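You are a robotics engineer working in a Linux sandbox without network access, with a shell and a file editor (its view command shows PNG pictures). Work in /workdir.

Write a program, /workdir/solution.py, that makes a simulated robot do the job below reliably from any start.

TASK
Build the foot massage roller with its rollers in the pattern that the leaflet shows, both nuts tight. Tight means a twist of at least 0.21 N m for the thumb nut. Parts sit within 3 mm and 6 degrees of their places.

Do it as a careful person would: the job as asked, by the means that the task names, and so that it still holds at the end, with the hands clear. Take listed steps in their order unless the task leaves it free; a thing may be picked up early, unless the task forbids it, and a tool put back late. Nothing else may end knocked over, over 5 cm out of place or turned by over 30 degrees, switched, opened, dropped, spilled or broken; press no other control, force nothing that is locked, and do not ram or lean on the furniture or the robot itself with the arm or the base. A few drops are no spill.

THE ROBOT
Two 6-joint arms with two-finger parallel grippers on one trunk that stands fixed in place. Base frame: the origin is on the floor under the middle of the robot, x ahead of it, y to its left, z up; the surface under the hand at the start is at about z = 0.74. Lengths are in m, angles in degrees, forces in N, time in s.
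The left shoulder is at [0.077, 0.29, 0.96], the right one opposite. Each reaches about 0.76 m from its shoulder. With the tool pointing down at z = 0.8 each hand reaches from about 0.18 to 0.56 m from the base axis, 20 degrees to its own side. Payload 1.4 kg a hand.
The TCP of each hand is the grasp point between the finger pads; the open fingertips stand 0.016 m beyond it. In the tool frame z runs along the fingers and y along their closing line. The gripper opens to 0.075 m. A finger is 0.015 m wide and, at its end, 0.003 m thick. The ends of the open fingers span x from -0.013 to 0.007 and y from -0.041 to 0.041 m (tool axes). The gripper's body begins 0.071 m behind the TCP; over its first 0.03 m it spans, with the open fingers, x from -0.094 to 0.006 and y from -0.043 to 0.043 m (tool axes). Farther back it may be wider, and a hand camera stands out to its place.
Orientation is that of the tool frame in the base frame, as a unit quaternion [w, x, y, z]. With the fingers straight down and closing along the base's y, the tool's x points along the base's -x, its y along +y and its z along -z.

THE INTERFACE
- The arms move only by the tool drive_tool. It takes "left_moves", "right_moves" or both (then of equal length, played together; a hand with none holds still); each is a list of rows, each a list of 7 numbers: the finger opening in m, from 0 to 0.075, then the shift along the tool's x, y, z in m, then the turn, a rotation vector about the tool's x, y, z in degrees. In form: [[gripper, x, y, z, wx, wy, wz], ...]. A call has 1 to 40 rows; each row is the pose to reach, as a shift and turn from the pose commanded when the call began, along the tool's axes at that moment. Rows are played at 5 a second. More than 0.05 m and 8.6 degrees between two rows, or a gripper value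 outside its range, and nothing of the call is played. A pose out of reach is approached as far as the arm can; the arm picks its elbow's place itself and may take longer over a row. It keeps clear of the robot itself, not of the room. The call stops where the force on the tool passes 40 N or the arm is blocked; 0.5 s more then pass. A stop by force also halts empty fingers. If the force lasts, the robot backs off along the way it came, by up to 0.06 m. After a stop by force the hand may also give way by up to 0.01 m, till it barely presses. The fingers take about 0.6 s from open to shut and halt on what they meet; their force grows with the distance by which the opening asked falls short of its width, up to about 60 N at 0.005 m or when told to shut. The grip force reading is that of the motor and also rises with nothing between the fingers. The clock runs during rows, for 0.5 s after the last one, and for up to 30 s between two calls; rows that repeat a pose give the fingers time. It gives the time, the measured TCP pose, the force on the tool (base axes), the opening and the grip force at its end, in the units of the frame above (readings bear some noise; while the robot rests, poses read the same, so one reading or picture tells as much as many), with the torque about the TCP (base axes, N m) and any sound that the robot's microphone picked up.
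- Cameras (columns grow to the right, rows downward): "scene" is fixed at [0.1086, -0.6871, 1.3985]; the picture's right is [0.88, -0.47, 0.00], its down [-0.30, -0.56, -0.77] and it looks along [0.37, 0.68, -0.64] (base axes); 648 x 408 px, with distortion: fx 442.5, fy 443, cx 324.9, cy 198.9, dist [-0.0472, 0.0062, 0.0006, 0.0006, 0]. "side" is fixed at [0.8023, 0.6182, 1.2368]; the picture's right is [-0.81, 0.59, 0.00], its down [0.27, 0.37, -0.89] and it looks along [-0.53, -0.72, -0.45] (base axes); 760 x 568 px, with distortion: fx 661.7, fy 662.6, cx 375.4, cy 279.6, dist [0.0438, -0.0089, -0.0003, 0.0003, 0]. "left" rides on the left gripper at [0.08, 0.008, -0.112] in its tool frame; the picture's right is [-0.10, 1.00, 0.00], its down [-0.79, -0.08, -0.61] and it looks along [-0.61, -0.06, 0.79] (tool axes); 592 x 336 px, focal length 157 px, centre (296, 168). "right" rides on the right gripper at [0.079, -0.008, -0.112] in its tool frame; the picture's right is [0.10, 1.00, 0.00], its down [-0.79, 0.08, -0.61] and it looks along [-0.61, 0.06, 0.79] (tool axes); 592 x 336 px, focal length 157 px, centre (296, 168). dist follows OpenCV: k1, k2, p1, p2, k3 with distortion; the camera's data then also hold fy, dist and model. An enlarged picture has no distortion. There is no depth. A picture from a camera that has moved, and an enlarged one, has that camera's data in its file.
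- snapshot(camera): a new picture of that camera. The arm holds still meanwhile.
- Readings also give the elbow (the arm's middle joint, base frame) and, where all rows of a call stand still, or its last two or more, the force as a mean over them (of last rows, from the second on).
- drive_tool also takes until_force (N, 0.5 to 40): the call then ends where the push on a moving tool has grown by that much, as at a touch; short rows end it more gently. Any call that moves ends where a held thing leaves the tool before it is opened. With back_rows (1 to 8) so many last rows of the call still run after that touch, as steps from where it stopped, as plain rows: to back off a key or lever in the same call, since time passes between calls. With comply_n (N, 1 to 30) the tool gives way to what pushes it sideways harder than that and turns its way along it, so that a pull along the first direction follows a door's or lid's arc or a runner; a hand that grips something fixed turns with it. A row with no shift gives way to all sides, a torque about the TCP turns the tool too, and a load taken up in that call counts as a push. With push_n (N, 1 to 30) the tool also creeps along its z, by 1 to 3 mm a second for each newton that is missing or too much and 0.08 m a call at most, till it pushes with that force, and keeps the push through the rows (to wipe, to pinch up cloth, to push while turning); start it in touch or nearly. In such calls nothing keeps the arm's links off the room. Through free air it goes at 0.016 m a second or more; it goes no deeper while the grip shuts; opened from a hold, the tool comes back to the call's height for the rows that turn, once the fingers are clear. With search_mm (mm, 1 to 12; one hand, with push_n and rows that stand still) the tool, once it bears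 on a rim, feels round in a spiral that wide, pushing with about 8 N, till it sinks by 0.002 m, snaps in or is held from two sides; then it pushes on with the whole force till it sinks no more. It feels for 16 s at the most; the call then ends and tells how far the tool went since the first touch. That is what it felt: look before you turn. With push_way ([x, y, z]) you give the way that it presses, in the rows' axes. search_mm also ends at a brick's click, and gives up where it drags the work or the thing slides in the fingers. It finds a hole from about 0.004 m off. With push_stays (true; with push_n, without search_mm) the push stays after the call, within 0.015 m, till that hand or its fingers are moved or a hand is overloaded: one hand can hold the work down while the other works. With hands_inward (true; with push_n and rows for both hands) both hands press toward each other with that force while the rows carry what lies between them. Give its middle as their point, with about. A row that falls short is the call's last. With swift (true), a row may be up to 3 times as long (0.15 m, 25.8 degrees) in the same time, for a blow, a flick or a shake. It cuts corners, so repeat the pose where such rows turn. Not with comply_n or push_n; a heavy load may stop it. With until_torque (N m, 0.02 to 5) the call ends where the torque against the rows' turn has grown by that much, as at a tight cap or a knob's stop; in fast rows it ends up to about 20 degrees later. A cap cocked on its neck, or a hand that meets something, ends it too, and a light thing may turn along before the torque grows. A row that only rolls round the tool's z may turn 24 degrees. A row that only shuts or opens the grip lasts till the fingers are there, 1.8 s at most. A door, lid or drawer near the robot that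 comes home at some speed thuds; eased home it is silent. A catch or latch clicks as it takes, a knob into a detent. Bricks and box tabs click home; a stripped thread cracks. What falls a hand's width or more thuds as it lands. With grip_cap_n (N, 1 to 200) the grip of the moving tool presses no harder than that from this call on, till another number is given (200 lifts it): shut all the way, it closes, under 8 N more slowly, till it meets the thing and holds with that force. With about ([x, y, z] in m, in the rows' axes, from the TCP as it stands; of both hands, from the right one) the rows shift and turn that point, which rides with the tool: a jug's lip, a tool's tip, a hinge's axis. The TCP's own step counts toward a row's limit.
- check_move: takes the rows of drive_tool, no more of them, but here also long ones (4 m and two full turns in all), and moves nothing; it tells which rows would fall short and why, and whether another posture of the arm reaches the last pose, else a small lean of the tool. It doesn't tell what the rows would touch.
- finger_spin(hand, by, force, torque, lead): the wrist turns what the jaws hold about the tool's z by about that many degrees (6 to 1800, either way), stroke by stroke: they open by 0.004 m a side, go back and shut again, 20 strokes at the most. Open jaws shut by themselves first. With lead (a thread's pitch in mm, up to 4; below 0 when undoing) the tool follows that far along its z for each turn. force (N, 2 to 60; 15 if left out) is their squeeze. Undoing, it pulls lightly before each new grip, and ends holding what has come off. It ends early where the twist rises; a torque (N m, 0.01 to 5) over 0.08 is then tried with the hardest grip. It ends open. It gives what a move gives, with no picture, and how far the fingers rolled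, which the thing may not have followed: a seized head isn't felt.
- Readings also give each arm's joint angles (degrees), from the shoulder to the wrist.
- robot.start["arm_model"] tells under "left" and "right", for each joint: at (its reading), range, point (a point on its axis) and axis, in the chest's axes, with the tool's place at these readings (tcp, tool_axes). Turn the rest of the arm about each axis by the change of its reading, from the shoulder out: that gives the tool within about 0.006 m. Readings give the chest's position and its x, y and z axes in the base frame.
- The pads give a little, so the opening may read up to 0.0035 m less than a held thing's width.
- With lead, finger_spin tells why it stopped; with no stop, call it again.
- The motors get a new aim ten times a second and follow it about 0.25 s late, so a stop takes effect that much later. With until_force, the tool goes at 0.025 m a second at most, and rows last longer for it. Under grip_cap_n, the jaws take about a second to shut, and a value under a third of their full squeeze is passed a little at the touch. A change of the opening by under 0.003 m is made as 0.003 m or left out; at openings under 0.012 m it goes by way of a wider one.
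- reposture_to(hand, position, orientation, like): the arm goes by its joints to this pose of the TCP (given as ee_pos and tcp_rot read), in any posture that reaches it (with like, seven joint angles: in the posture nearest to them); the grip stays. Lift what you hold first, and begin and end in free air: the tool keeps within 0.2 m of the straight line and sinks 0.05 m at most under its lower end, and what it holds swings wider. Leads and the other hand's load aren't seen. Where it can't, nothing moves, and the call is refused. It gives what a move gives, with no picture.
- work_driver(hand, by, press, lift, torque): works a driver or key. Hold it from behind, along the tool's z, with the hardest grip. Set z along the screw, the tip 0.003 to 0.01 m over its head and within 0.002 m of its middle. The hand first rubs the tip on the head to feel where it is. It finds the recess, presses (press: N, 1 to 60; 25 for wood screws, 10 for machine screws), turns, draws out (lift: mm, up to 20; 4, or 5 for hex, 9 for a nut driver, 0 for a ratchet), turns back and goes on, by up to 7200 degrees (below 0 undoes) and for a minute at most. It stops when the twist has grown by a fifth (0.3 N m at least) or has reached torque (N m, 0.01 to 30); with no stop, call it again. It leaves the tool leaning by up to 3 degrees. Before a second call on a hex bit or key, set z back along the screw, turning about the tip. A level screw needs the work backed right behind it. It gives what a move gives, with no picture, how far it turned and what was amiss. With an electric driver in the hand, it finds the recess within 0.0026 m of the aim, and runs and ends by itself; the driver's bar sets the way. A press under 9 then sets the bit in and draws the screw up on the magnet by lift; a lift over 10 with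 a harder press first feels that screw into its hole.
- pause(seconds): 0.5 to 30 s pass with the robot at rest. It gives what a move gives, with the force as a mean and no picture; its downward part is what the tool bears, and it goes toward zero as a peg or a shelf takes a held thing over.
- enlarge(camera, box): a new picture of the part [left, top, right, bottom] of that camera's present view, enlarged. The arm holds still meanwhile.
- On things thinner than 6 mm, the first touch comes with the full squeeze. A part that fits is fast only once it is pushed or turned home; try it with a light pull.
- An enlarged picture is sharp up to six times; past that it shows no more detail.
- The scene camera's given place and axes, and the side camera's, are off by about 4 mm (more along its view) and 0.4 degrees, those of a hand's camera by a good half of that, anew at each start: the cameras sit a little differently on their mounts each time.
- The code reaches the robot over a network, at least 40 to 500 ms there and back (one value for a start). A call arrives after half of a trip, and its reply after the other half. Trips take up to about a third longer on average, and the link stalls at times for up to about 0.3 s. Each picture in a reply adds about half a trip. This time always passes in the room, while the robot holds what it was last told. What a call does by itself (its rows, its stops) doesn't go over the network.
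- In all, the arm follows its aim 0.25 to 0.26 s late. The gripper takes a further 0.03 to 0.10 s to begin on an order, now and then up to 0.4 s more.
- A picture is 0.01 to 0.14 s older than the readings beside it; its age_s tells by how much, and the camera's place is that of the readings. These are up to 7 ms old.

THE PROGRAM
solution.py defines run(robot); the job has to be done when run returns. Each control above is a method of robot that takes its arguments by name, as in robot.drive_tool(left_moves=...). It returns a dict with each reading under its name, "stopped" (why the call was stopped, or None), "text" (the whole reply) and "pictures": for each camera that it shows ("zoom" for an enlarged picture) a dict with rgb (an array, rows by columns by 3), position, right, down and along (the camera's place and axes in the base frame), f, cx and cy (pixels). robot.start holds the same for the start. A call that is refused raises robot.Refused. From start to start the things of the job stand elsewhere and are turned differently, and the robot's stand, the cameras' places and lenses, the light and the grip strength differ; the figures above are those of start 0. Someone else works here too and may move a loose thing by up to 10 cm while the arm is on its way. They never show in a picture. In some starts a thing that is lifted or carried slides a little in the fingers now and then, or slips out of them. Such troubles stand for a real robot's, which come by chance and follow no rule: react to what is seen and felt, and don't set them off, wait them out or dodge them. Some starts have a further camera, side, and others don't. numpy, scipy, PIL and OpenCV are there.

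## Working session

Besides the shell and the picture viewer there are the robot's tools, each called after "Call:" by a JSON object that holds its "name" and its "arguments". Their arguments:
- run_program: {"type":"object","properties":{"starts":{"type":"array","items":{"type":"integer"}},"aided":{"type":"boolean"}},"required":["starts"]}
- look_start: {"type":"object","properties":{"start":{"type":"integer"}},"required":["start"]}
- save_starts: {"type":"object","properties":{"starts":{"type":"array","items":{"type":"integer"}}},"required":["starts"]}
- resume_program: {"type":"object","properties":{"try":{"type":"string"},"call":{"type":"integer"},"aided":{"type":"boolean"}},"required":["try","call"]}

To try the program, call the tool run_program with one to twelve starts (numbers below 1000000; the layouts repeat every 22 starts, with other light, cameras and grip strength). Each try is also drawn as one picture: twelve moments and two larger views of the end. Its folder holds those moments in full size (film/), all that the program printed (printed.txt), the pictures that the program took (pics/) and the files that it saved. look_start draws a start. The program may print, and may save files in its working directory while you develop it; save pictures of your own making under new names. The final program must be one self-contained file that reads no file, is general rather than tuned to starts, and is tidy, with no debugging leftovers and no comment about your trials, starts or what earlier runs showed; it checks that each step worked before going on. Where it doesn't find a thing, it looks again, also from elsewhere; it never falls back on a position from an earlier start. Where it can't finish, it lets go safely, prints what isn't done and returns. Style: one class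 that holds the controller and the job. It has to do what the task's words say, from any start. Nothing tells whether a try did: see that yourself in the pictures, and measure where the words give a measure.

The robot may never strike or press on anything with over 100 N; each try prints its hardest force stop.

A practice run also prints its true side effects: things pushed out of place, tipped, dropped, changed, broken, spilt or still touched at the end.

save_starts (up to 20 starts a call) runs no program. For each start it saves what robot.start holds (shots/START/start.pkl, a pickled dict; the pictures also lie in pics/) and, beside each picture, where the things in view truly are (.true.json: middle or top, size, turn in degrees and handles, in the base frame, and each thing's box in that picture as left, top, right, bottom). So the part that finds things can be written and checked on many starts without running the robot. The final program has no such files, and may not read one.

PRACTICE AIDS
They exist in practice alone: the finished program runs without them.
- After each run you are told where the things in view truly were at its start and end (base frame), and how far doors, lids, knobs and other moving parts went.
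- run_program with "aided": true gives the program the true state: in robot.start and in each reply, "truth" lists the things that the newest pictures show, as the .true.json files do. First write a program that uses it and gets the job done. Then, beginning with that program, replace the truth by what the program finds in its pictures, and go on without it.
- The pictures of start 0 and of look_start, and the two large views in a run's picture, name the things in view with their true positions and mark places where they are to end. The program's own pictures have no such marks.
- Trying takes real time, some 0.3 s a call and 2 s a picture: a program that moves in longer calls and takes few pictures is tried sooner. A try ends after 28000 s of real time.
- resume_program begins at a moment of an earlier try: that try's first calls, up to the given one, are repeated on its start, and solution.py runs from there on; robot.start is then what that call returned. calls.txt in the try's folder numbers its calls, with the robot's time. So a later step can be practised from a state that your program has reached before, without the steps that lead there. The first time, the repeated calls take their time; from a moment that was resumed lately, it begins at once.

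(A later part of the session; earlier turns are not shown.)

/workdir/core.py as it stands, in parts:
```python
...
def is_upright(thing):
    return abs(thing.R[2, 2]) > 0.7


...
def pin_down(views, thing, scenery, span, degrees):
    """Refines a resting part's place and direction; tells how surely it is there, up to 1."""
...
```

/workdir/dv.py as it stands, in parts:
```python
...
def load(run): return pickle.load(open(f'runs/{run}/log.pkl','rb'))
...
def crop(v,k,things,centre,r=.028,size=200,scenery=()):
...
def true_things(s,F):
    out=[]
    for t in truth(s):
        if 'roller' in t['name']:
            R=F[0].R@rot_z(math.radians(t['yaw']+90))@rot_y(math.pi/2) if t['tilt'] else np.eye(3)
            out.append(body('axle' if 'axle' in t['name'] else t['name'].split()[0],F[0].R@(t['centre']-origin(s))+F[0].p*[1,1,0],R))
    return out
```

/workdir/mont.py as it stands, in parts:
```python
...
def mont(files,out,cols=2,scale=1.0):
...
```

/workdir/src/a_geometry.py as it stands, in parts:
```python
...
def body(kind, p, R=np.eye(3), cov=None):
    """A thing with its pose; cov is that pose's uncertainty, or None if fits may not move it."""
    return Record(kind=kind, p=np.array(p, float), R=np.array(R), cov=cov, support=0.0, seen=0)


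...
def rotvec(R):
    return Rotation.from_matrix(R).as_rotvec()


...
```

```bash
cd /workdir && cat src/b_vision.py src/c_finding.py
```

```text
# ---------------------------------------------------------------------------- outlines

def round_outline(part, centres, axis, eye):
    """Edge samples of a turned piece, for one centre or for many."""
    to_eye = eye - centres
    height = (to_eye @ axis)[..., None]
    radial = to_eye - height * axis
    up = (np.where(height < 0, -1, 1) * axis)[..., None, :]
    front = unit(radial)[..., None, :]
    across = np.cross(up, front)
    h, r, degrees, on_side, tone = part.marks.T
    hidden = np.arcsin(np.minimum(part.corner / (norm(radial) + 1e-9), 0.8))[..., None]
    angle = (np.radians(degrees) - hidden * np.sin(np.radians(degrees)))[..., None]
    outward = np.cos(angle) * front + np.sin(angle) * across
    tangent = np.where(on_side[:, None] > 0, up, np.cross(up, outward))
    points = centres[..., None, :] + h[:, None] * up + r[:, None] * outward
    return points, tangent, outward, tone.astype(int)


def flat_outline(part, centre, R, eye):
    """Edge samples of a flat piece: its rims and the holes in its upper face."""
    (a, b, c), r = part.half, part.corner
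    step = max(0.007, b / 25)
    flat = [((s * a, y, 0), s * X) for s in (-1, 1) for y in np.arange(r - b + 0.003, b - r, step)]
    flat += [((x, s * b, 0), s * Y) for s in (-1, 1) for x in np.arange(r - a + 0.002, a - r, step)]
    for angle in np.radians(np.arange(11.25, 360, 22.5)) if r > 0.01 else ():
        out = rot_z(angle)[:, 0]
        flat.append((np.sign(out) * [a - r, b - r, 0] + r * out, out))
    points, outward = np.array(flat).transpose(1, 0, 2)
    facing = np.sum((R.T @ (eye - centre) - points) * outward, axis=1) > 0
    upper = ~facing | (part.rim == ANY)
    points = np.r_[points[upper] + c * Z, points[facing] - c * Z]
    outward = np.r_[outward[upper], outward[facing]]
    tone = np.full(len(points), part.rim)
    for y in part.holes:
        points = np.r_[points, y * Y + c * Z + part.bore * PRISM[:16:2]]
        outward = np.r_[outward, PRISM[:16:2]]
        tone = np.r_[tone, [DARK] * 8]
    return centre + points @ R.T, np.cross(Z, outward) @ R.T, outward @ R.T, tone


def outline(thing, eye):
    """Points on a body's edges with their tangents, outward directions and tones."""
    found = []
    for part in SHAPES[thing.kind]:
        centre = thing.p + thing.R @ part.at
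        if len(part.marks):
            found.append(round_outline(part, centre, thing.R[:, 2], eye))
        elif part.rim is not None:
            found.append(flat_outline(part, centre, thing.R, eye))
        for start, end, outward, count in part.lines:
            points = centre + np.linspace(start, end, count) @ thing.R.T
            found.append((points, unit(np.gradient(points, axis=0)), [thing.R @ outward] * count,
                          [DARK] * count))
    return [np.concatenate(column) for column in zip(*found)]


# ---------------------------------------------------------------------------- pictures

def picture(data):
    """A camera's reply as a picture without distortion, with pixel centres at whole numbers."""
    rgb = np.ascontiguousarray(data["rgb"])
    f, centre = data["f"], np.array([data["cx"], data["cy"]]) - 0.5
    if np.any(data.get("dist", 0)):
        lens = np.array([[f, 0, centre[0]], [0, data["fy"], centre[1]], [0, 0, 1]])
        plain = np.array([[f, 0, centre[0]], [0, f, centre[1]], [0, 0, 1]])
        rgb = cv2.undistort(rgb, lens, np.array(data["dist"], float), None, plain)
    return Record(rgb=rgb, f=f, centre=centre, size=np.array(rgb.shape[1::-1]), fields={})


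def stated_pose(data):
    axes = np.c_[data["right"], data["down"], data["along"]]
    return np.array(data["position"], float), Rotation.from_matrix(axes).as_matrix()


def project(pic, local):
    """Pixels of points that are given in the camera's axes."""
    return pic.centre + pic.f * local[..., :2] / np.maximum(local[..., 2:], 1e-4)


def within(pic, pixels, margin=3):
    return np.all((pixels > margin) & (pixels < pic.size - 1 - margin), axis=-1)


def box_around(lens, view, points):
    """The part of a camera's picture that holds the points, or None if they are not in it."""
    pixels = project(lens, (points - view.p) @ view.R)
    middle = (pixels.min(0) + pixels.max(0)) / 2
    half = np.maximum(np.ptp(pixels, axis=0) / 2 + 2, lens.size / 12)
    low, high = np.clip([middle - half, middle + half], 0, lens.size).astype(int)
    return [*low.tolist(), *high.tolist()] if (high - low).min() > 30 else None


def image_direction(local, direction):
    return unit(direction[..., :2] * local[..., 2:] - local[..., :2] * direction[..., 2:])


def look_up(image, pixels):
    at = np.clip(pixels + 0.5, 0, np.array(image.shape[1::-1]) - 1).astype(int)
    return image[at[..., 1], at[..., 0]]


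def edge_field(pic, blur):
    """Per pixel, the doubled angle of the edge's normal, of length 1 on a distinct edge."""
    if blur not in pic.fields:
        tones = cv2.GaussianBlur(np.log(pic.rgb + np.float32(25)), (0, 0), blur)
        gx, gy = (cv2.Sobel(tones, cv2.CV_32F, *order, scale=blur / 8) for order in ((1, 0), (0, 1)))
        xx, xy, yy = (gx * gx).sum(2), (gx * gy).sum(2), (gy * gy).sum(2)
        pic.fields[blur] = np.dstack([xx - yy, 2 * xy]) / (xx + yy + 0.06 ** 2)[..., None]
    return pic.fields[blur]


def agreement(pic, local, tangent, blur):
    """How well edge samples (camera axes) lie along the picture's edges, and which are in it."""
    pixels = project(pic, local)
    field = look_up(edge_field(pic, blur), pixels)
    t = image_direction(local, tangent)
    score = (field[..., 0] * (t[..., 1] ** 2 - t[..., 0] ** 2)
             - field[..., 1] * 2 * t[..., 0] * t[..., 1])
    inside = within(pic, pixels)
    return score * inside, inside


def blur_for(pic, distance, tolerance):
    """The blur at which edges that are off by the tolerance still count."""
    return float(2 ** np.clip(round(math.log2(0.6 * tolerance * pic.f / distance)), 0, 4))


def find_edges(pic, pixels, normals, tone, reach):
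    """Offset along each normal to the likeliest edge within reach, and that edge's weight."""
    half = int(min(1.6 * reach.max(), 60)) + 3
    steps = np.arange(-half, half + 1)
    line = pixels[:, None] + steps[:, None] * normals[:, None]
    along = (normals[:, ::-1] * [1, -1])[:, None]
    profile = np.mean([cv2.remap(pic.rgb, (line + k * along).astype(np.float32), None,
                                 cv2.INTER_LINEAR, borderMode=cv2.BORDER_REPLICATE)
                       for k in (-1.5, -0.5, 0.5, 1.5)], axis=0, dtype=np.float32)
    kernel = np.array([[-0.25, -0.5, 0, 0.5, 0.25]], np.float32)
    slope = norm(cv2.filter2D(profile, -1, kernel))
    contrast = cv2.filter2D(np.log(profile + 25), -1, -kernel)
    strength = np.where((tone == ANY)[:, None], norm(contrast),
                        np.einsum("nsc,nc->ns", contrast, TONES[tone]))[:, 1:-1]
    before, here, after = slope[:, :-2], slope[:, 1:-1], slope[:, 2:]
    offset = steps[1:-1] + 0.5 * (before - after) / np.minimum(before - 2 * here + after, -1e-6)
    far = np.abs(offset) / reach[:, None]
    peak = (here >= before) & (here > after) & (strength > 0.045) & (far < 1.6)
    merit = peak * np.sqrt(np.clip(strength, 0, 0.5)) * np.exp(-0.5 * np.minimum(far, 9) ** 2)
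    rows, best = np.arange(len(pixels)), merit.argmax(1)
    weight = peak[rows, best] * np.clip(strength[rows, best] / 0.15, 0, 1)
    return offset[rows, best] * (weight > 0), weight


def edge_residuals(view, pic, samples, reach):
    """Distances from samples to the edges found, as (points, sideways directions, distances,
    weights, noise), all in the room's axes and units."""
    points, tangent, outward, tone = samples
    local = (points - view.p) @ view.R
    keep = within(pic, project(pic, local))
    if not keep.any():
        return None
    local = local[keep]
    normals = image_direction(local, tangent[keep] @ view.R)[:, ::-1] * [1, -1]
    inward = np.sum(normals * image_direction(local, outward[keep] @ view.R), axis=1) < 0
    normals[inward] *= -1
    sideways = np.c_[normals, -np.sum(normals * local[:, :2], axis=1) / local[:, 2]]
    pixel = local[:, 2] / pic.f / norm(sideways)
    offset, weight = find_edges(pic, project(pic, local), normals, tone[keep],
                                np.maximum(reach / pixel, 1.2))
    return (points[keep], unit(sideways) @ view.R.T, offset * pixel, weight,
            np.hypot(0.35 * pixel, 0.00015))


def narrowing(reach):
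    """How far from the outlines a fit looks for edges, round by round."""
    return [*(reach * 0.6 ** np.arange(max(1, round(math.log(0.0006 / reach, 0.6))))), 0.0006]


def fit(views, things, scenery, reaches):
    """Moves the views and things that have a covariance till outlines and pictures agree.

    Their covariances shrink accordingly, and each thing learns how many of its edge samples
    were in sight (seen) and what share of them was found (support).
    """
    free = [item for item in (*views, *things) if item.cov is not None]
    slot = {id(item): slice(6 * k, 6 * k + 6) for k, item in enumerate(free)}
    priors = [((item.p, item.R), np.linalg.inv(item.cov)) for item in free]
    for reach in reaches:
        planes = solids({id(item): item for item in (*things, *scenery)}.values())
        blocks = [(None, np.zeros((0, 6 * len(free))), *np.zeros((3, 0)))]
        for view, thing in itertools.product(views, things):
            samples = outline(thing, view.p)
            visible = in_sight(view.p, samples[0], np.r_[planes, view.blockers])
            for pic in view.pictures:
                found = edge_residuals(view, pic, [column[visible] for column in samples], reach)
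                if found:
                    points, sideways, *rest = found
                    rows = np.zeros((len(points), 6 * len(free)))
                    for item, sign in ((thing, 1), (view, -1)):
                        if item.cov is not None:
                            rows[:, slot[id(item)]] = sign * np.c_[
                                sideways, np.cross(points - item.p, sideways)]
                    blocks.append((thing, rows, *rest))
        rows, miss, weight, noise = (np.concatenate(column) for column in list(zip(*blocks))[1:])
        belief, pull = np.zeros((6 * len(free),) * 2), np.zeros(6 * len(free))
        for item, (pose, certainty) in zip(free, priors):
            belief[slot[id(item)], slot[id(item)]] = certainty
            pull[slot[id(item)]] = certainty @ difference(pose, (item.p, item.R))
        step = np.zeros(6 * len(free))
        for width in reach * np.array([1, 0.5, 0.25, 0.12, 0.12]):
            outlier = ((miss - rows @ step) / np.hypot(width, 1.5 * noise)) ** 2
            weighted = rows.T * (weight / (1 + outlier) ** 2 / (2 * noise) ** 2)
            certainty = belief + weighted @ rows
            step = np.linalg.solve(certainty, pull + weighted @ miss)
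        for item in free:
            change = step[slot[id(item)]]
            item.p, item.R = item.p + change[:3], rotation(change[3:]) @ item.R
    covariance = np.linalg.inv(certainty)
    for item in free:
        item.cov = covariance[slot[id(item)], slot[id(item)]]
    for thing in things:
        hits = [(weight > 0) & (np.abs(miss - rows @ step) < 0.0003 + 2 * noise)
                for owner, rows, miss, weight, noise in blocks if owner is thing]
        thing.seen = sum(map(len, hits))
        thing.support = sum(map(np.sum, hits)) / max(thing.seen, 1)


def visible_outline(view, things, scenery):
    points, tangent = (np.concatenate(column) for column in
                       list(zip(*[outline(thing, view.p) for thing in things]))[:2])
    keep = in_sight(view.p, points, np.r_[solids([*things, *scenery]), view.blockers])
    return points[keep], tangent[keep]


def grid(*spans, step):
    """All combinations of offsets within plus and minus each span."""
    return box_corners(*[np.arange(-int(span / step), int(span / step) + 1) * step for span in spans])


def seek(views, things, scenery, shifts, turns, tolerance):
    """Shifts and turns the things together, about the first, to where they match best."""
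    pivot = things[0].p
    total, count = np.zeros((2, len(turns), len(shifts)))
    for view in views:
        points, tangent = visible_outline(view, things, scenery)
        stride = 1 + len(points) // 150
        for (k, turn), pic in itertools.product(enumerate(turns), view.pictures):
            local = ((points[::stride] - pivot) @ turn.T + pivot - view.p) @ view.R
            score, inside = agreement(pic, local + (shifts @ view.R)[:, None],
                                      tangent[::stride] @ turn.T @ view.R,
                                      blur_for(pic, norm(pivot - view.p), tolerance))
            total[k] += score.sum(1)
            count[k] += inside.sum(1)
    merit = total / np.maximum(count, 0.7 * count.max() + 1)
    k, best = np.unravel_index(merit.argmax(), merit.shape)
    for thing in things:
        thing.p, thing.R = pivot + turns[k] @ (thing.p - pivot) + shifts[best], turns[k] @ thing.R
    return merit[k, best]


def best_view_turn(view, things, pivot, span, step):
    """The turn of a view about the pivot, within span, that matches the things best."""
    points, tangent = (column[::2] for column in visible_outline(view, things, []))
    turns = Rotation.from_rotvec(grid(span, span, span, step=step)).as_matrix()
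    pic = view.pictures[0]
    score, _ = agreement(pic, ((points - pivot) @ turns + pivot - view.p) @ view.R,
                         tangent @ turns @ view.R, blur_for(pic, 1, 1.5 * step))
    return turns[score.sum(1).argmax()]


# ---------------------------------------------------------------------------- finding the parts

# Log colour of each kind against the board: red less green, green less blue, half the brightness.
COLOURS = {"ribbed": (0.22, 0.38, 0.05), "fluted": (-0.38, 0.36, -0.2),
           "knobbly": (0.33, 0.23, -0.3), "nut": (0, 0, -0.3)}


def floor_at(board, places):
    """Height of the board or the table under each place."""
    slab = SHAPES["board"][0]
    local = (places - board.p) @ board.R - slab.at
    return np.where(np.all(np.abs(local[..., :2]) < slab.half[:2] + 0.002, axis=-1), BOARD_Z, TABLE_Z)


def is_upright(thing):
    return abs(thing.R[2, 2]) > 0.7


def resting(board, kind, places, R):
    """The centres of a part that rests at the places."""
    lifted = floor_at(board, places) + SHAPES[kind][0].half[2 if abs(R[2, 2]) > 0.7 else 0]
    return places * [1, 1, 0] + lifted[..., None] * Z


def likeness(views, kind, centres, turns, planes, tolerance):
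    """How well a part would match the pictures, for each turn and each of the centres."""
    total, count = np.zeros((2, len(turns), len(centres)))
    part = SHAPES[kind][0]
    for view in views:
        for pic in view.pictures:
            shown = within(pic, project(pic, (centres - view.p) @ view.R), 8)
            shown[shown] = in_sight(view.p, centres[shown], np.r_[planes, view.blockers])
            if not shown.any():
                continue
            middle = centres[shown].mean(0)
            for k, R in enumerate(turns):
                if part.rim is None:
                    points, tangent = round_outline(part, centres[shown], R[:, 2], view.p)[:2]
                else:
                    points, tangent = (each[::3] for each in flat_outline(part, middle, R, view.p)[:2])
                    points = points - middle + centres[shown, None]
                score, inside = agreement(pic, (points - view.p) @ view.R, tangent @ view.R,
                                          blur_for(pic, norm(middle - view.p), tolerance))
                total[k, shown] += score.mean(1)
                count[k, shown] += inside.mean(1)
    return total / (count + 0.3)


def showing(views, point):
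    """The views, with only those pictures that the point lies in."""
    narrowed = [Record(**{**vars(view), "cov": None, "pictures": [
        pic for pic in view.pictures if within(pic, project(pic, (point - view.p) @ view.R))]})
        for view in views]
    return [view for view in narrowed if view.pictures]


def shade(view, pic, points, planes):
    """The median log colour of those of the points that the picture shows."""
    pixels = project(pic, (points - view.p) @ view.R)
    shown = within(pic, pixels) & in_sight(view.p, points, np.r_[planes, view.blockers])
    return np.log(np.median(look_up(pic.rgb, pixels[shown]), axis=0) + 10) if shown.sum() > 8 else None


def colour_of(views, thing, board, planes):
    spots = board.p + grid(0.11, 0.31, 0, step=0.02) @ board.R.T
    found = []
    for view in showing(views, thing.p):
        for pic in view.pictures:
            own, grey = (shade(view, pic, points, planes)
                         for points in (thing.p + 0.7 * surface(thing.kind) @ thing.R.T, spots))
            if own is not None and grey is not None:
                found.append(own - grey)
    return np.median(found or [np.zeros(3)], axis=0)


def kind_by_colour(colour, kinds=COLOURS):
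    r, g, b = colour
    return min(kinds, key=lambda kind: norm(np.array([r - g, g - b, (r + g + b) / 6]) - COLOURS[kind]))


def pin_down(views, thing, scenery, span, degrees):
    """Refines a resting part's place and direction; tells how surely it is there, up to 1."""
    views = showing(views, thing.p)
    if thing.kind != "rail" and is_upright(thing):
        degrees = 0
    turns = [rot_z(a) for a in np.unique(np.radians(np.linspace(-degrees, degrees, 7)))]
    seek(views, [thing], scenery, grid(span, span, 0, step=0.002), turns, 0.002)
    thing.cov = spread([0.003, 0.003, 0.0001], [0.01, 0.01, degrees / 3])
    fit(views, [thing], scenery, narrowing(0.002))
    thing.cov = None
    score = likeness(views, thing.kind, thing.p[None], [thing.R], solids(scenery), 0.001)
    return (score.item() + thing.support) / 2


def candidates(views, kind, turns, places, board, scenery, step):
    """The places and turns at which a part matches better than nearby, best first."""
    planes = solids(scenery)
    places = places[distances(resting(board, "ribbed", places, np.eye(3)), planes) > 0.008]
    places = resting(board, kind, places, turns[0])
    scores = likeness(views, kind, places, turns, planes, step)
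    best = scores.max(0)
    while best.max() > 0.1:
        k = best.argmax()
        yield body(kind, places[k], turns[scores[:, k].argmax()])
        best[norm(places - places[k]) < 0.02] = 0


def find_parts(views, wanted, board, scenery, middle, spans):
    """Those of the wanted kinds (one entry a part) that rest within the spans about the middle."""
    wanted, found = list(wanted), []
    lying = [rot_z(a) @ rot_y(math.pi / 2) for a in np.radians(range(0, 180, 10))]
    searches = ((("rail",), [rot_z(a) for a in np.radians(range(0, 180, 10))], 0.014),
                (ROLLERS, [np.eye(3)], 0.006), (("nut",), [np.eye(3)], 0.006),
                (ROLLERS, lying[::3], 0.006), (("axle",), lying, 0.008), (("nut",), lying[::3], 0.006))
    for kinds, turns, step in searches:
        missing = sum(kind in kinds for kind in wanted)
        if not missing:
            continue
        around, rated = scenery + found, []
        planes = solids(around)
        for thing in itertools.islice(candidates(views, kinds[0], turns, middle + grid(*spans, 0, step=step),
                                                 board, around, step), missing + 9):
            if thing.kind in COLOURS:
                thing.kind = kind_by_colour(colour_of(views, thing, board, planes))
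            if thing.kind in kinds:
                rated.append((pin_down(views, thing, around, step + 0.003, 135 / len(turns)), thing))
        for score, thing in sorted(rated, key=lambda entry: -entry[0]):
            if score > 0.5 and thing.kind in wanted and distances(thing.p[None], solids(found))[0] > 0.009:
                wanted.remove(thing.kind)
                found.append(thing)
    return found


def find_cloth(views, board):
    """Stumps that cover what is bright yellow on the table."""
    places = board.p + grid(0.3, 0.66, 0, step=0.03)
    votes = np.zeros(len(places))
    for view in views:
        for pic in view.pictures:
            pixels = project(pic, (places - view.p) @ view.R)
            r, g, b = np.log(look_up(cv2.blur(pic.rgb, (5, 5)), pixels) + 10.0).T
            shown = within(pic, pixels) & in_sight(view.p, places, view.blockers)
            votes += shown * np.where((g - b > 0.75) & (r > g), 1, -2)
    return [body("cloth", p + 0.01 * Z) for p in places[(votes > 0) & (floor_at(board, places) < BOARD_Z)]]


def find_leaflet(view, board):
    """The leaflet that leans behind the board, or None."""
    leaflet = body("leaflet", board.p + board.R @ [0.22, 0, -0.01], board.R @ rot_y(-math.radians(60)))
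    for span, step, degrees in ((0.16, 0.012, 24), (0.016, 0.004, 4)):
        seek([view], [leaflet], [], grid(0.7 * span, span, 0, step=step),
             [rot_z(a) for a in np.radians(np.linspace(-degrees, degrees, 13))], step)
    leaflet.cov = spread(0.006, 1.5)
    fit([view], [leaflet], [], narrowing(0.005))
    leaflet.cov = None
    return leaflet if leaflet.seen > 60 and leaflet.support > 0.6 else None


def drawn_rollers(leaflet):
    """Where the leaflet's picture of the finished thing shows each roller, by layer and axle."""
    return np.array([[leaflet.p + leaflet.R @ [0.0396 + 0.0094 * layer - 0.004 * k, 0.1193 - 0.0129 * k, 0]
                      for k in range(len(AXLE_SEATS))] for layer in range(3)])


def read_pattern(view, leaflet):
    """The kinds of roller in the leaflet, by layer and axle, or None if they aren't all in view."""
    patch = grid(0.001, 0.002, 0, step=0.0005) @ leaflet.R.T
    spots = drawn_rollers(leaflet)
    paper, *shades = (shade(view, view.pictures[-1], spot + patch, solids([]))
                      for spot in (spots[0, 0] + 0.03 * leaflet.R[:, 1], *spots.reshape(-1, 3)))
    if any(colour is None for colour in (paper, *shades)):
        return None
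    kinds = [kind_by_colour(colour - paper + 0.65, ROLLERS) for colour in shades]
    return np.reshape(kinds, spots.shape[:2]).tolist()
```

```bash
cd /workdir && cat src/d_control.py; cat x1.py x2.py harness.py build.sh mk.sh
```

```text
# ---------------------------------------------------------------------------- the robot

# How far each joint trails its command for friction, and the dying swings that shake that out.
FRICTION = np.radians([0.25, 0.9, 0.6, 0.55, 0.55, 0.45])
SWINGS = np.outer([3, -2.7, 2.4, -2.1, 1.8, -1.5, 1.2, -0.9, 0, 0], FRICTION * [1, 1, -1, 1, -1, -1])
AHEAD_BOX = [148, 0, 444, 168]
FINGER_BOX = [222, 120, 370, 204]


class Setback(Exception):
    """A step did not work out."""


class RollerBuilder:
    """Drives the arms, keeps track of the kit and assembles it."""

    def __init__(self, robot):
        self.robot = robot
        self.reading = robot.start
        self.lenses = {name: picture(data) for name, data in robot.start["pictures"].items()}
        self.stands = {}
        for name in sorted(self.lenses.keys() - SIDE.keys()):
            p, R = stated_pose(robot.start["pictures"][name])
            self.stands[name] = Record(p=p, R=R, cov=spread(0.012, 0.8))
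        self.arms = {hand: Record(hand=hand, command=self.joints(hand), aim=self.joints(hand),
                                  gap=MAX_GAP, errors=np.zeros(27), cov=np.diag(ERROR_SIGMA ** 2),
                                  mount=None, looked_from=np.zeros(6), held=None, grip=None)
                     for hand in SIDE}
        self.furniture = [body("table", TABLE_Z * Z), body("plate", (0.04, 0, 0.821)),
                          body("mast", (-0.05, 0, 1.3))]
        self.frame = self.board = self.rack = None
        self.fixture, self.loose, self.built = [], [], []

    # ------------------------------------------------------------------------ readings

    def read_pose(self, hand):
        w, *xyz = self.reading[hand + "_tcp_rot"]
        return np.array(self.reading[hand + "_ee_pos"]), Rotation.from_quat([*xyz, w]).as_matrix()

    def joints(self, hand):
        return inverse(hand, *self.read_pose(hand))

    def tool(self, arm):
        """Where the tool is."""
        return true_pose(arm.hand, self.joints(arm.hand), arm.errors)

    def aimed(self, arm):
        """Where the tool is meant to be."""
        return true_pose(arm.hand, arm.aim, arm.errors)

    def opening(self, arm):
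        return self.reading[arm.hand + "_finger_gap"]

    def other(self, arm):
        return next(other for other in self.arms.values() if other is not arm)

    def limb(self, arm, links=True):
        """The solids of a hand and its arm as they stand."""
        hand = moved_planes(gripper_shape(round(self.opening(arm) * 1000))[0], self.tool(arm))
        return np.r_[hand, arm_solids(arm.hand, self.joints(arm.hand))] if links else hand

    def everything(self, *but):
        return [thing for thing in self.furniture + self.fixture + self.loose + self.built
                if not any(thing is other for other in but)]

    def obstacles(self, arm, *but):
        return np.r_[solids(self.everything(arm.held, *but)), self.limb(self.other(arm))]

    # ------------------------------------------------------------------------ moving

    def play(self, arm, path, **options):
        """Commands one set of joint angles after another; tells why it stopped, if it did."""
        for first in range(0, len(path), 40):
            chunk = path[first:first + 40]
            back = invert(forward(arm.hand, arm.command))
            moves = [compose(back, forward(arm.hand, joints)) for joints in chunk]
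            rows = [np.r_[arm.gap, p, np.degrees(rotvec(R))].tolist() for p, R in moves]
            self.reading = self.robot.drive_tool(**{arm.hand + "_moves": rows}, **options)
            if self.reading["stopped"]:
                arm.command = arm.aim = self.joints(arm.hand)
                return self.reading["stopped"]
            arm.command = chunk[-1]
        return None

    def settle(self, arm, joints):
        """Comes to rest at these joint angles, with the friction shaken out."""
        arm.aim = joints
        self.play(arm, [*joint_path(arm.hand, [arm.command, joints])[:-1], *(joints + SWINGS)])
        arm.command = arm.command + 0.7 * (self.joints(arm.hand) - arm.command)

    def route(self, arm, goal):
        """The lowest way to the goal that keeps the hand and its load clear of everything."""
        planes, points = self.obstacles(arm), gripper_shape(round(self.opening(arm) * 1000))[1][::2]
        if arm.held:
            points = np.r_[points, arm.grip[0] + surface(arm.held.kind) @ arm.grip[1].T]
        ends = [forward(arm.hand, joints) for joints in (arm.command, goal)]
        options = []
        for height in np.arange(min(p[2] for p, _ in ends), 1.15, 0.025):
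            vias = [within_range(inverse(arm.hand, np.r_[p[:2], max(p[2], height)], R))
                    for p, R in ends]
            stations = [arm.command, *vias, goal]
            poses = [true_pose(arm.hand, joints, arm.errors)
                     for joints in [arm.command, *joint_path(arm.hand, stations, 0.015, 5)]]
            room = np.array([distances(p + points @ R.T, planes).min() for p, R in poses])
            places = np.array([p[:2] for p, _ in poses])
            need = np.minimum(*[room[k] - 0.003 + 0.3 * norm(places - places[k]) for k in (0, -1)])
            options.append(((room - np.minimum(need, 0.025)).min(), stations))
            if options[-1][0] >= 0:
                break
        return joint_path(arm.hand, max(options, key=lambda option: option[0])[1])

    def travel(self, arm, goal):
        stopped = self.play(arm, [*self.route(arm, goal), goal])
        if stopped:
            raise Setback(f"the {arm.hand} arm was stopped on its way: {stopped}")
        arm.aim = goal
        if np.abs(self.joints(arm.hand) - goal).max() > math.radians(4):
            arm.command = arm.aim = self.joints(arm.hand)
            raise Setback(f"the {arm.hand} arm fell short of its goal")

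    def stand_at(self, arm, p, yaw, least_tilt=0):
        """Takes the hand to a place, tilted no more than its joints demand."""
        for tilt in range(least_tilt, 90, 3):
            joints = joints_for(arm.hand, (np.array(p), attitude(yaw, tilt)), arm.errors)
            if joint_room(joints) > 5:
                return self.travel(arm, joints)
        raise Setback(f"a place is out of the {arm.hand} hand's reach")

    def rest(self, arm):
        """Takes the hand aside, from where its camera watches the frame."""
        side = SIDE[arm.hand]
        self.stand_at(arm, (0.35, np.clip(self.frame.p[1] + 0.3 * side, -0.37, 0.37), 1.0), -50 * side, 45)

    # ------------------------------------------------------------------------ looking

    def enlarged(self, camera, box):
        return self.robot.enlarge(camera=camera, box=box)["pictures"]["zoom"]

    def view(self, camera, *regions, ahead=True):
        """New pictures by one camera: close-ups of the regions, and what is ahead of a hand."""
        arm = self.arms.get(camera)
        view = self.hand_view(arm, self.joints(camera)) if arm else Record(**vars(self.stands[camera]))
        boxes = [box_around(self.lenses[camera], view, points) for points in regions]
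        boxes = [box for box in [AHEAD_BOX if arm and ahead else None, *boxes] if box]
        taken = [self.enlarged(camera, box) for box in boxes]
        if arm and taken:
            read = compose(stated_pose(taken[-1]), invert(arm.mount))
            view = self.hand_view(arm, inverse(camera, *read))
        view.camera, view.pictures = camera, [picture(data) for data in taken]
        view.cov = view.prior = view.cov + spread(0.00015, 0.015)
        view.blockers = np.concatenate([self.limb(each, each is not arm) for each in self.arms.values()])
        return view

    def hand_view(self, arm, joints):
        """Where a hand's camera is expected; a joint that has moved has lost its known play."""
        keep = np.ones(27)
        keep[PLAY] = np.exp(-np.abs(joints - arm.looked_from) / 0.01)
        arm.looked_from, arm.errors = joints, arm.errors * keep
        arm.cov = arm.cov * np.outer(keep, keep) + np.diag((1 - keep ** 2) * ERROR_SIGMA ** 2)
        pose = camera_pose(arm.hand, joints, arm.errors, arm.mount)
        slope = np.array([difference(camera_pose(arm.hand, joints, arm.errors + nudge, arm.mount), pose)
                          for nudge in 1e-5 * np.eye(27)]).T / 1e-5
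        return Record(p=pose[0], R=pose[1], cov=slope @ arm.cov @ slope.T, slope=slope)

    def learn(self, view):
        """Corrects a camera's stand or arm by where a fit has put its view."""
        arm = self.arms.get(view.camera)
        if not arm:
            self.stands[view.camera] = view
            return
        gain = arm.cov @ view.slope.T @ np.linalg.inv(view.prior)
        expected = camera_pose(arm.hand, arm.looked_from, arm.errors, arm.mount)
        arm.errors = arm.errors + gain @ difference((view.p, view.R), expected)
        arm.cov = arm.cov - gain @ (view.prior - view.cov) @ gain.T

    def register(self, view):
        """Fits a view to the fixture, as far afield as the view is uncertain."""
        reach = 2 * math.sqrt(np.trace(view.cov[:3, :3]) + 0.1 * np.trace(view.cov[3:, 3:]))
        fit([view], self.fixture, self.everything(), narrowing(min(reach, 0.008)))
        self.learn(view)
        return view

    def find_fixture(self):
        """Finds the frame, with the board and the rack that belong to it, in the fixed cameras."""
        for _ in range(3):
            start = np.array([0.47, 0, 0])
            self.fixture = [body("frame", start + BASE_TOP * Z), body("board", start + BOARD_Z * Z),
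                            body("rack", start + [0.08, -0.222, BOARD_Z + 0.015])]
            self.frame, self.board, self.rack = self.fixture
            region = box_corners((0.25, 0.65), (-0.3, 0.3), (BOARD_Z, STUD_TOP))
            views = [self.view(camera, region) for camera in self.stands]
            seek(views, self.fixture, [], grid(0.18, 0.26, 0, step=0.012),
                 [rot_z(a) for a in np.radians(range(-15, 16, 3))], 0.012)
            if seek(views, self.fixture, [], grid(0.015, 0.015, 0, step=0.003),
                    [rot_z(a) for a in np.radians(np.arange(-3, 3.1, 0.5))], 0.005) > 0.25:
                return
        raise Setback("the base frame is not in view")

    def calibrate(self, arm):
        """Finds how the camera sits on the hand, then roughly how far the arm's readings are off."""
        data = self.enlarged(arm.hand, FINGER_BOX)
        arm.mount = p, R = compose(invert(self.read_pose(arm.hand)), stated_pose(data))
        view = Record(p=p, R=R, cov=spread(0.003, 0.25), pictures=[picture(data)], blockers=solids([]))
        tips = body("fingertips", np.zeros(3))
        seek([view], [tips], [], grid(0.006, 0.006, 0.009, step=0.001) @ R.T, [np.eye(3)], 0.001)
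        view.p, tips.p = p - tips.p, np.zeros(3)
        fit([view], [tips], [], narrowing(0.0015))
        on_hand = slice(MOUNT.start, AIM.stop)
        arm.errors[on_hand] = difference((view.p, view.R), arm.mount)
        arm.cov[on_hand, on_hand] = view.cov + spread(0.0004, 0)

        view = self.view(arm.hand)
        wrist = chain(arm.hand, arm.looked_from)[0][4]
        for span, step in ((0.15, 0.025), (0.03, 0.008)):
            turn = best_view_turn(view, self.fixture, wrist, span, step)
            view.p, view.R = wrist + turn @ (view.p - wrist), turn @ view.R
        return self.register(view)

def main(robot):
    b = RollerBuilder(robot); b.find_fixture()
    for arm in b.arms.values(): b.rest(arm)
    f = b.frame.p; b.views = V = []
    for c in b.stands:
        V.append(b.register(b.view(c, *[f + box_corners((-.22, .17), (y - .14, y + .14), (-.03, .02)) for y in (-.27, 0, .27)], f + box_corners((-.03, .03), (-.11, .11), (-.02, .13)))))
    S = []
    for arm in b.arms.values():
        s = SIDE[arm.hand]
        for k, (x, y, yaw) in enumerate([(-.02, .02, -15), (-.06, .1, -60), (-.1, .05, 0), (-.1, .3, -10), (.03, .3, -25), (.03, .15, 10)]):
            b.stand_at(arm, f + [x, s * y, .2], s * yaw, 20 if k<2 else 0)
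            b.play(arm, [arm.command])
            V.append(b.register(b.view(arm.hand)) if k else b.calibrate(arm))
            S.append((b.frame.seen, round(float(b.frame.support), 2), round(float(b.board.support), 2)))
        b.stand_at(arm, f + [.03, s * .03, .31], -s * 10, 45); b.play(arm, [arm.command])
        V.append(b.register(b.view(arm.hand)))
        b.rest(arm)
    print(S)
    return b

class B(RollerBuilder):
    def glide(self, arm, pose, speed=0.05, learn=True):
        start = self.tool(arm); here = self.joints(arm.hand)
        way = difference(pose, start)
        n = 1 + int(max(norm(way[:3]) / (0.2 * speed), norm(way[3:]) / 0.1))
        path = np.array([joints_for(arm.hand, (start[0] + s * way[:3], rotation(s * way[3:]) @ start[1]), arm.errors) for s in np.minimum(np.arange(1, n + 2) / n, 1)])
        lead = np.clip((path - here) / 0.0015, -1, 1)
        self.play(arm, path + arm.lag[0] * (1 - lead) / 2 + arm.lag[1] * (1 + lead) / 2)
        arm.aim = path[-1]
        now = self.joints(arm.hand)
        for k, s in enumerate((-1, 1)):
            went = s * lead[-1] >= 1
            arm.lag[k, went] += 0.6 * (arm.aim - now)[went]
    def err(self, arm, pose): return (difference(self.tool(arm), pose) * MM)
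def main(robot):
    b = B(robot); b.find_fixture()
    for arm in b.arms.values(): b.rest(arm)
    arm = b.arms['right']; arm.lag = np.outer([-.8, .8], FRICTION)
    rng = np.random.default_rng(0); E = []
    for k in range(10):
        p = np.array([.42, -.12, .97]) + rng.uniform(-.07, .07, 3) * [1, 1, .1]; R = attitude(rng.uniform(15, 45), rng.uniform(30, 45))
        b.travel(arm, joints_for('right', (p + .05 * Z, R), arm.errors)); e = []
        for i in range(4): b.glide(arm, (p, R)); e.append(b.err(arm, (p, R)))
        p = p + rng.uniform(-.002, .002, 3) * [1, 1, 0]
        for i in range(3): b.glide(arm, (p, R)); e.append(b.err(arm, (p, R)))
        for i in range(3): p = p - .005 * Z; b.glide(arm, (p, R), .015); e.append(b.err(arm, (p, R)))
        E.append(e)
        if k % 3 == 0: print(np.degrees(arm.lag).ravel())
    print(np.sqrt(np.mean(np.array(E)[1:] ** 2, 0)))

import pickle, time, traceback
np.set_printoptions(precision=2, suppress=True, linewidth=200)
MM = np.array([1e3] * 3 + [57.3] * 3)
class Logged:
    def __init__(s, robot):
        s._r = robot; s.Refused = robot.Refused; s.start = robot.start; s.log = [('start', {}, s.pack(robot.start))]
    def pack(s, r):
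        r = {k: v for k, v in r.items() if k not in ('scene', 'side', 'left', 'right', 'zoom')}
        r['pictures'] = {c: {**p, 'rgb': cv2.imencode('.png', p['rgb'], [cv2.IMWRITE_PNG_COMPRESSION, 1])[1]} for c, p in r.get('pictures', {}).items()}
        return r
    def __getattr__(s, name):
        def f(**k):
            try: r = getattr(s._r, name)(**k)
            except s.Refused as e:
                s.log.append((name, k, {'refused': str(e)})); raise
            s.log.append((name, k, s.pack(r))); return r
        return f
def run(robot):
    r = Logged(robot); t = time.time()
    try: main(r)
    except Exception: print(traceback.format_exc()[-700:])
    print('calls', len(r.log), 'real', round(time.time() - t), 'cpu', round(time.process_time()))
    for i in range(0, len(r.log), 40): pickle.dump(r.log[i:i + 40], open('log%04d.pkl' % i, 'wb'))
#!/bin/bash
cd /workdir; cat src/[a-z]_*.py > core.py
#!/bin/bash
cd /workdir; ./build.sh; cat core.py harness.py $1 > solution.py; python3 -m py_compile solution.py
```

```bash
cd /workdir && cat dv.py tmp/mkv.py tmp/t3.py mont.py; ls runs; ls tmp | head -100; cat shots/0/pics/*scene.true.json | head -60
```

```text
from core import *
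import pickle,json,time,sys
from mont import mont
np.set_printoptions(precision=2,suppress=True,linewidth=200)
def load(run): return pickle.load(open(f'runs/{run}/log.pkl','rb'))
def data(p):
    p=dict(p);p['rgb']=cv2.imdecode(p['png'],1)[...,::-1];return p
def mkview(d,cov=None):
    p,R=stated_pose(d);return Record(p=p,R=R,cov=cov,pictures=[picture(d)],blockers=np.zeros((0,18,4)))
def draw(view,things,scenery=(),k=0,s=1):
    pic=view.pictures[k];im=cv2.resize(pic.rgb[...,::-1],None,fx=s,fy=s,interpolation=cv2.INTER_CUBIC)
    if not things: return im
    P,T=visible_outline(view,things,scenery);l=(P-view.p)@view.R;u=project(pic,l);t=image_direction(l,T@view.R)
    for a,b,ok in zip((u+.5)*s-.5,t,within(pic,u)):
        if ok: cv2.line(im,tuple(((a-b*1.5)*16).astype(int)),tuple(((a+b*1.5)*16).astype(int)),(255,0,255),1,cv2.LINE_AA,4)
    return im
def truth(s):
    return json.load(open(f'shots/{s%22}/pics/000_scene.true.json'))['things']
def truth(s):
    import glob
    T={}
    for f in sorted(glob.glob(f'shots/{s%22}/pics/*.true.json')):
        for t in json.load(open(f))['things']: T[(t['name'],tuple(t['centre']))]=t
    return list(T.values())
def origin(s):
    ax=[t['centre'] for t in truth(s) if 'axle' in t['name']]
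    return np.array([ax[0][0]-.08,max(a[1] for a in ax)+.15,0])
def fixture(o):
    return [body('frame',o+BASE_TOP*Z),body('board',o+BOARD_Z*Z),body('rack',o+[.08,-.222,BOARD_Z+.015])]
import glob
class End(BaseException): pass
class Replay:
    class Refused(Exception): pass
    def __init__(s,run,stop=None):
        s.files=sorted(glob.glob(f'runs/{run}/log0*.pkl')+glob.glob(f'runs/{run}/log[1-9]*.pkl'));s.i=0;s.ch=None;s.stop=stop;s.start=s.unpack(s.get(0)[2])
    def get(s,i):
        if i//40>=len(s.files): raise End()
        if s.ch!=i//40: s.ch=i//40;s.buf=pickle.load(open(s.files[s.ch],'rb'))
        if i%40>=len(s.buf): raise End()
        return s.buf[i%40]
    def all(s):
        for i in range(10**6):
            try: yield (i,*s.get(i))
            except End: return
    def unpack(s,r):
        if 'refused' in r: raise s.Refused(r['refused'])
        return {**r,'pictures':{c:{**p,'rgb':cv2.imdecode(p['rgb'],1)} for c,p in r['pictures'].items()}}
    def __getattr__(s,name):
        def f(**k):
            s.i+=1
            if s.stop and s.i>=s.stop: raise End()
            n,kk,r=s.get(s.i)
            if n!=name or kk.get('camera')!=k.get('camera'): print('DIVERGED',s.i,n,name);raise End()
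            return s.unpack(r)
        return f
def crop(v,k,things,centre,r=.028,size=200,scenery=()):
    pic=v.pictures[k];l=(centre-v.p)@v.R;u=project(pic,l)
    if not within(pic,u,5): return None
    s=size/2/(r*pic.f/l[2]);M=np.array([[s,0,size/2-s*u[0]],[0,s,size/2-s*u[1]]])
    im=cv2.warpAffine(pic.rgb[...,::-1],M,(size,size),flags=cv2.INTER_CUBIC)
    if things:
        P,T=visible_outline(v,things,scenery)
        for a in project(pic,(P-v.p)@v.R)*s+M[:,2]:
            if abs(a).max()<1e4: cv2.circle(im,tuple((a*16).astype(int)),16,(255,0,255),-1,cv2.LINE_AA,4)
    return im
def true_things(s,F):
    out=[]
    for t in truth(s):
        if 'roller' in t['name']:
            R=F[0].R@rot_z(math.radians(t['yaw']+90))@rot_y(math.pi/2) if t['tilt'] else np.eye(3)
            out.append(body('axle' if 'axle' in t['name'] else t['name'].split()[0],F[0].R@(t['centre']-origin(s))+F[0].p*[1,1,0],R))
    return out
from dv import *
exec(open('x1.py').read())
for run in sys.argv[1:]:
    b=main(Replay(run));V=[v for v in b.views if v.camera!='side']
    for v in V:
        v.cov=None
        for p in v.pictures:p.fields={}
    pickle.dump((V,b.fixture,b.furniture),open(f'tmp/V{run.split("start")[1]}.pkl','wb'))
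from dv import *
import core,cProfile
pd=core.pin_down
def spy(v,t,*a):
    t.score=pd(v,t,*a);ALL.append(t);return t.score
core.pin_down=spy
def go(s):
    global ALL;ALL=[]
    V,F,U=pickle.load(open(f'tmp/V{s}.pkl','rb'));sc=F+U
    T=true_things(s,F);TP=np.array([t.p for t in T])
    l=find_leaflet(V[7],F[1]);cl=find_cloth(V,F[1])
    t=time.time();P=find_parts(V,[*ROLLERS*4,'nut','nut','rail'],F[1],sc+[l]+cl,F[1].p,(.23,.44))
    print(s,len(P),time.time()-t)
    for c in ALL:
        k=norm(TP-c.p).argmin();acc=any(c is p for p in P)
        if not is_upright(c) or not acc:print(acc,c.kind,is_upright(c),round(c.score,2),c.seen,round(c.support,2),c.p-F[0].p,(T[k].kind==c.kind,((TP[k]-c.p)*1e3)[:2]) if norm(TP[k]-c.p)<.025 else '')
pr=cProfile.Profile();pr.enable()
for s in map(int,sys.argv[1:]): go(s)
import pstats;pstats.Stats(pr).sort_stats('cumtime').print_stats(14)
import cv2,sys,numpy as np
def mont(files,out,cols=2,scale=1.0):
    ims=[cv2.imread(f) if isinstance(f,str) else f for f in files]
    ims=[cv2.resize(i,None,fx=scale,fy=scale,interpolation=cv2.INTER_CUBIC if scale>1 else cv2.INTER_AREA) for i in ims]
    h=max(i.shape[0] for i in ims);w=max(i.shape[1] for i in ims)
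    rows=(len(ims)+cols-1)//cols
    M=np.zeros((rows*h,cols*w,3),np.uint8)
    for k,i in enumerate(ims):
        M[k//cols*h:k//cols*h+i.shape[0],k%cols*w:k%cols*w+i.shape[1]]=i
    cv2.imwrite(out,M)
if __name__=='__main__':
    mont(sys.argv[4:],sys.argv[1],int(sys.argv[2]),float(sys.argv[3]))
003_start0
004_start1
004_start2
004_start25
005_start0
005_start3
006_start0
006_start5
007_start0
007_start5
008_start0
008_start21
009_start0
009_start21
010_start0
010_start5
V0.pkl
V21.pkl
a.py
b.py
ba.py
ba2.py
ba_005_start0.pkl
ba_005_start3.pkl
c.py
ekf.py
fit.py
fit2.py
k.py
m0.png
m1.png
m2.png
mkv.py
t1.py
t2.py
t3.py
t4.py
{"time_s": 0.0, "things": [{"name": "roller axle", "centre": [0.53, -0.22, 0.814], "size": [0.008, 0.008, 0.124], "yaw": -90.0, "tilt": 0, "foot_top_z": [0.752, 0.876], "box": [401, 205, 411, 244]}, {"name": "roller axle", "centre": [0.53, -0.268, 0.814], "size": [0.008, 0.008, 0.124], "yaw": -90.0, "tilt": 0, "foot_top_z": [0.752, 0.876], "box": [416, 220, 428, 260]}, {"name": "roller axle", "centre": [0.53, -0.316, 0.814], "size": [0.008, 0.008, 0.124], "yaw": -90.0, "tilt": 0, "foot_top_z": [0.752, 0.876], "box": [432, 237, 446, 278]}, {"name": "roller axle", "centre": [0.53, -0.364, 0.814], "size": [0.008, 0.008, 0.124], "yaw": -90.0, "tilt": 0, "foot_top_z": [0.752, 0.876], "box": [450, 256, 466, 297]}, {"name": "ribbed roller", "centre": [0.478, 0.2, 0.768], "size": [0.028, 0.028, 0.032], "yaw": 120.0, "tilt": 0, "foot_top_z": [0.752, 0.784], "box": [283, 143, 294, 158]}, {"name": "fluted roller", "centre": [0.299, 0.296, 0.754], "size": [0.028, 0.028, 0.032], "yaw": -176.0, "tilt": 90, "foot_top_z": [0.736, 0.771], "box": [204, 148, 218, 162]}, {"name": "fluted roller", "centre": [0.333, -0.257, 0.768], "size": [0.028, 0.028, 0.032], "yaw":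 62.0, "tilt": 0, "foot_top_z": [0.752, 0.784], "box": [315, 288, 330, 311]}, {"name": "ribbed roller", "centre": [0.522, 0.054, 0.768], "size": [0.028, 0.028, 0.032], "yaw": -93.0, "tilt": 0, "foot_top_z": [0.752, 0.784], "box": [326, 167, 338, 184]}, {"name": "knobbly roller", "centre": [0.344, 0.223, 0.768], "size": [0.028, 0.028, 0.032], "yaw": -3.0, "tilt": 0, "foot_top_z": [0.752, 0.784], "box": [230, 152, 242, 168]}, {"name": "knobbly roller", "centre": [0.392, 0.073, 0.768], "size": [0.028, 0.028, 0.032], "yaw": 34.0, "tilt": 0, "foot_top_z": [0.752, 0.784], "box": [271, 178, 284, 195]}, {"name": "knobbly roller", "centre": [0.386, -0.361, 0.768], "size": [0.028, 0.028, 0.032], "yaw": 177.0, "tilt": 0, "foot_top_z": [0.752, 0.784], "box": [372, 320, 390, 345]}, {"name": "knobbly roller", "centre": [0.591, 0.201, 0.754], "size": [0.028, 0.028, 0.032], "yaw": -93.0, "tilt": 90, "foot_top_z": [0.735, 0.773], "box": [320, 138, 335, 149]}, {"name": "ribbed roller", "centre": [0.34, 0.158, 0.768], "size": [0.028, 0.028, 0.032], "yaw": -90.0, "tilt": 0, "foot_top_z": [0.752, 0.784], "box": [237, 166, 250, 183]}, {"name": "fluted roller", "centre": [0.503, 0.247, 0.768], "size": [0.028, 0.028, 0.032], "yaw": -5.0, "tilt": 0, "foot_top_z": [0.752, 0.784], "box": [285, 132, 295, 146]}, {"name": "fluted roller", "centre": [0.45, -0.236, 0.768], "size": [0.028, 0.028, 0.032], "yaw": -90.0, "tilt": 0, "foot_top_z": [0.752, 0.784], "box": [365, 257, 380, 279]}, {"name": "ribbed roller", "centre": [0.522, 0.102, 0.768], "size": [0.028, 0.028, 0.032], "yaw": -12.0, "tilt": 0, "foot_top_z": [0.752, 0.784], "box": [316, 157, 327, 173]}]}
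```

View /workdir/start0/pics/000_side.png

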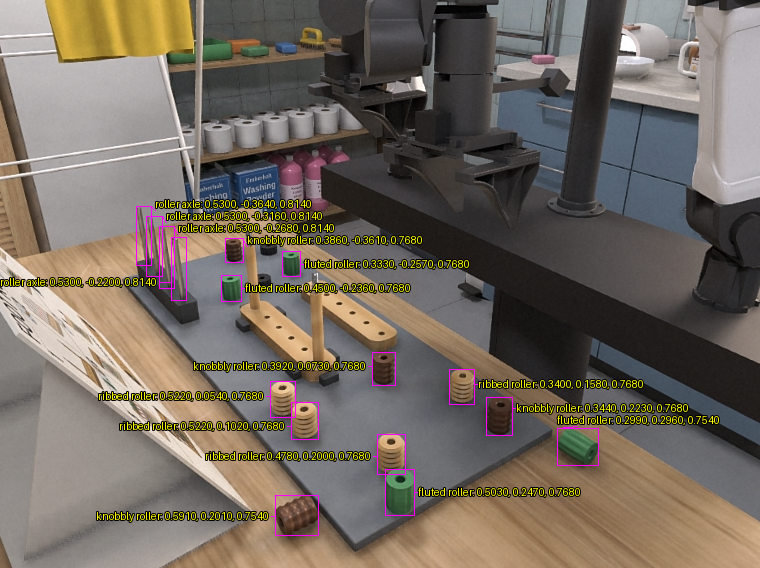

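View /workdir/start0/pics/000_scene.png

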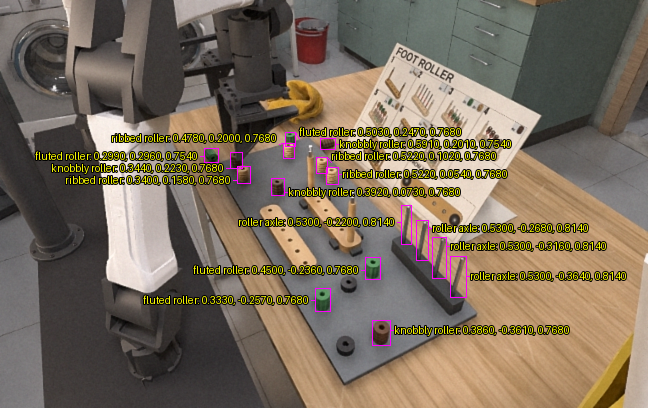

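```bash
cd /workdir && ./build.sh && sed -i 's/^import pstats.*$//' tmp/t3.py && ./py tmp/t3.py 0 21 | grep -v "rail\|False [a-z]* True"
```

```text
0 14 18.7091121673584
False fluted False 0.44 39 0.54 [-0.15  0.37 -0.02] (True, array([-1.09,  0.04]))
True knobbly False 0.75 202 0.83 [ 0.14  0.27 -0.02] (True, array([-0.96, -1.11]))
False ribbed False 0.27 125 0.34 [ 0.07  0.35 -0.02] 
21 13 21.507683753967285
False knobbly False 0.33 184 0.39 [-0.    0.37 -0.02] (True, array([-2.35, -3.92]))
False ribbed False 0.3 100 0.39 [-0.1   0.37 -0.02] (True, array([ 3.48, -5.16]))
False ribbed False 0.21 171 0.29 [-0.18  0.2  -0.02] 
False ribbed False 0.2 182 0.23 [ 0.21 -0.28 -0.02] 
False ribbed False 0.29 238 0.43 [-0.04  0.35 -0.02] 
```

```bash
cd /workdir && cat > tmp/t5.py <<'E'
from dv import *
ims=[]
for s in (0,21):
    V,F,U=pickle.load(open(f'tmp/V{s}.pkl','rb'));sc=F+U
    for t in true_things(s,F):
        if is_upright(t): continue
        c=body(t.kind,t.p,t.R)
        sc1=pin_down(V,c,sc,.003,10)
        print(s,t.kind,round(sc1,2),c.seen,round(c.support,2),(c.p-t.p)*1e3,np.degrees(rotvec(c.R@t.R.T)))
        row=[crop(v,k,[c],c.p,size=160) for v in V for k in range(len(v.pictures))]
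        row=[r for r in row if r is not None][:6]
        ims+=row+[np.zeros((160,160,3),np.uint8)]*(6-len(row))
mont(ims,'tmp/m0.png',6)
E
./py tmp/t5.py
```

```text
0 fluted 0.67 39 0.79 [-1.43  0.8   0.  ] [-0.   -0.   -0.06]
0 knobbly 0.75 202 0.82 [ 0.91  1.13 -0.01] [-0.   -0.    0.58]
21 ribbed 0.43 100 0.58 [-2.57  2.3  -0.01] [-0.    0.   -6.02]
21 knobbly 0.66 183 0.73 [ 0.29  1.19 -0.05] [ 0.   -0.    0.26]
```

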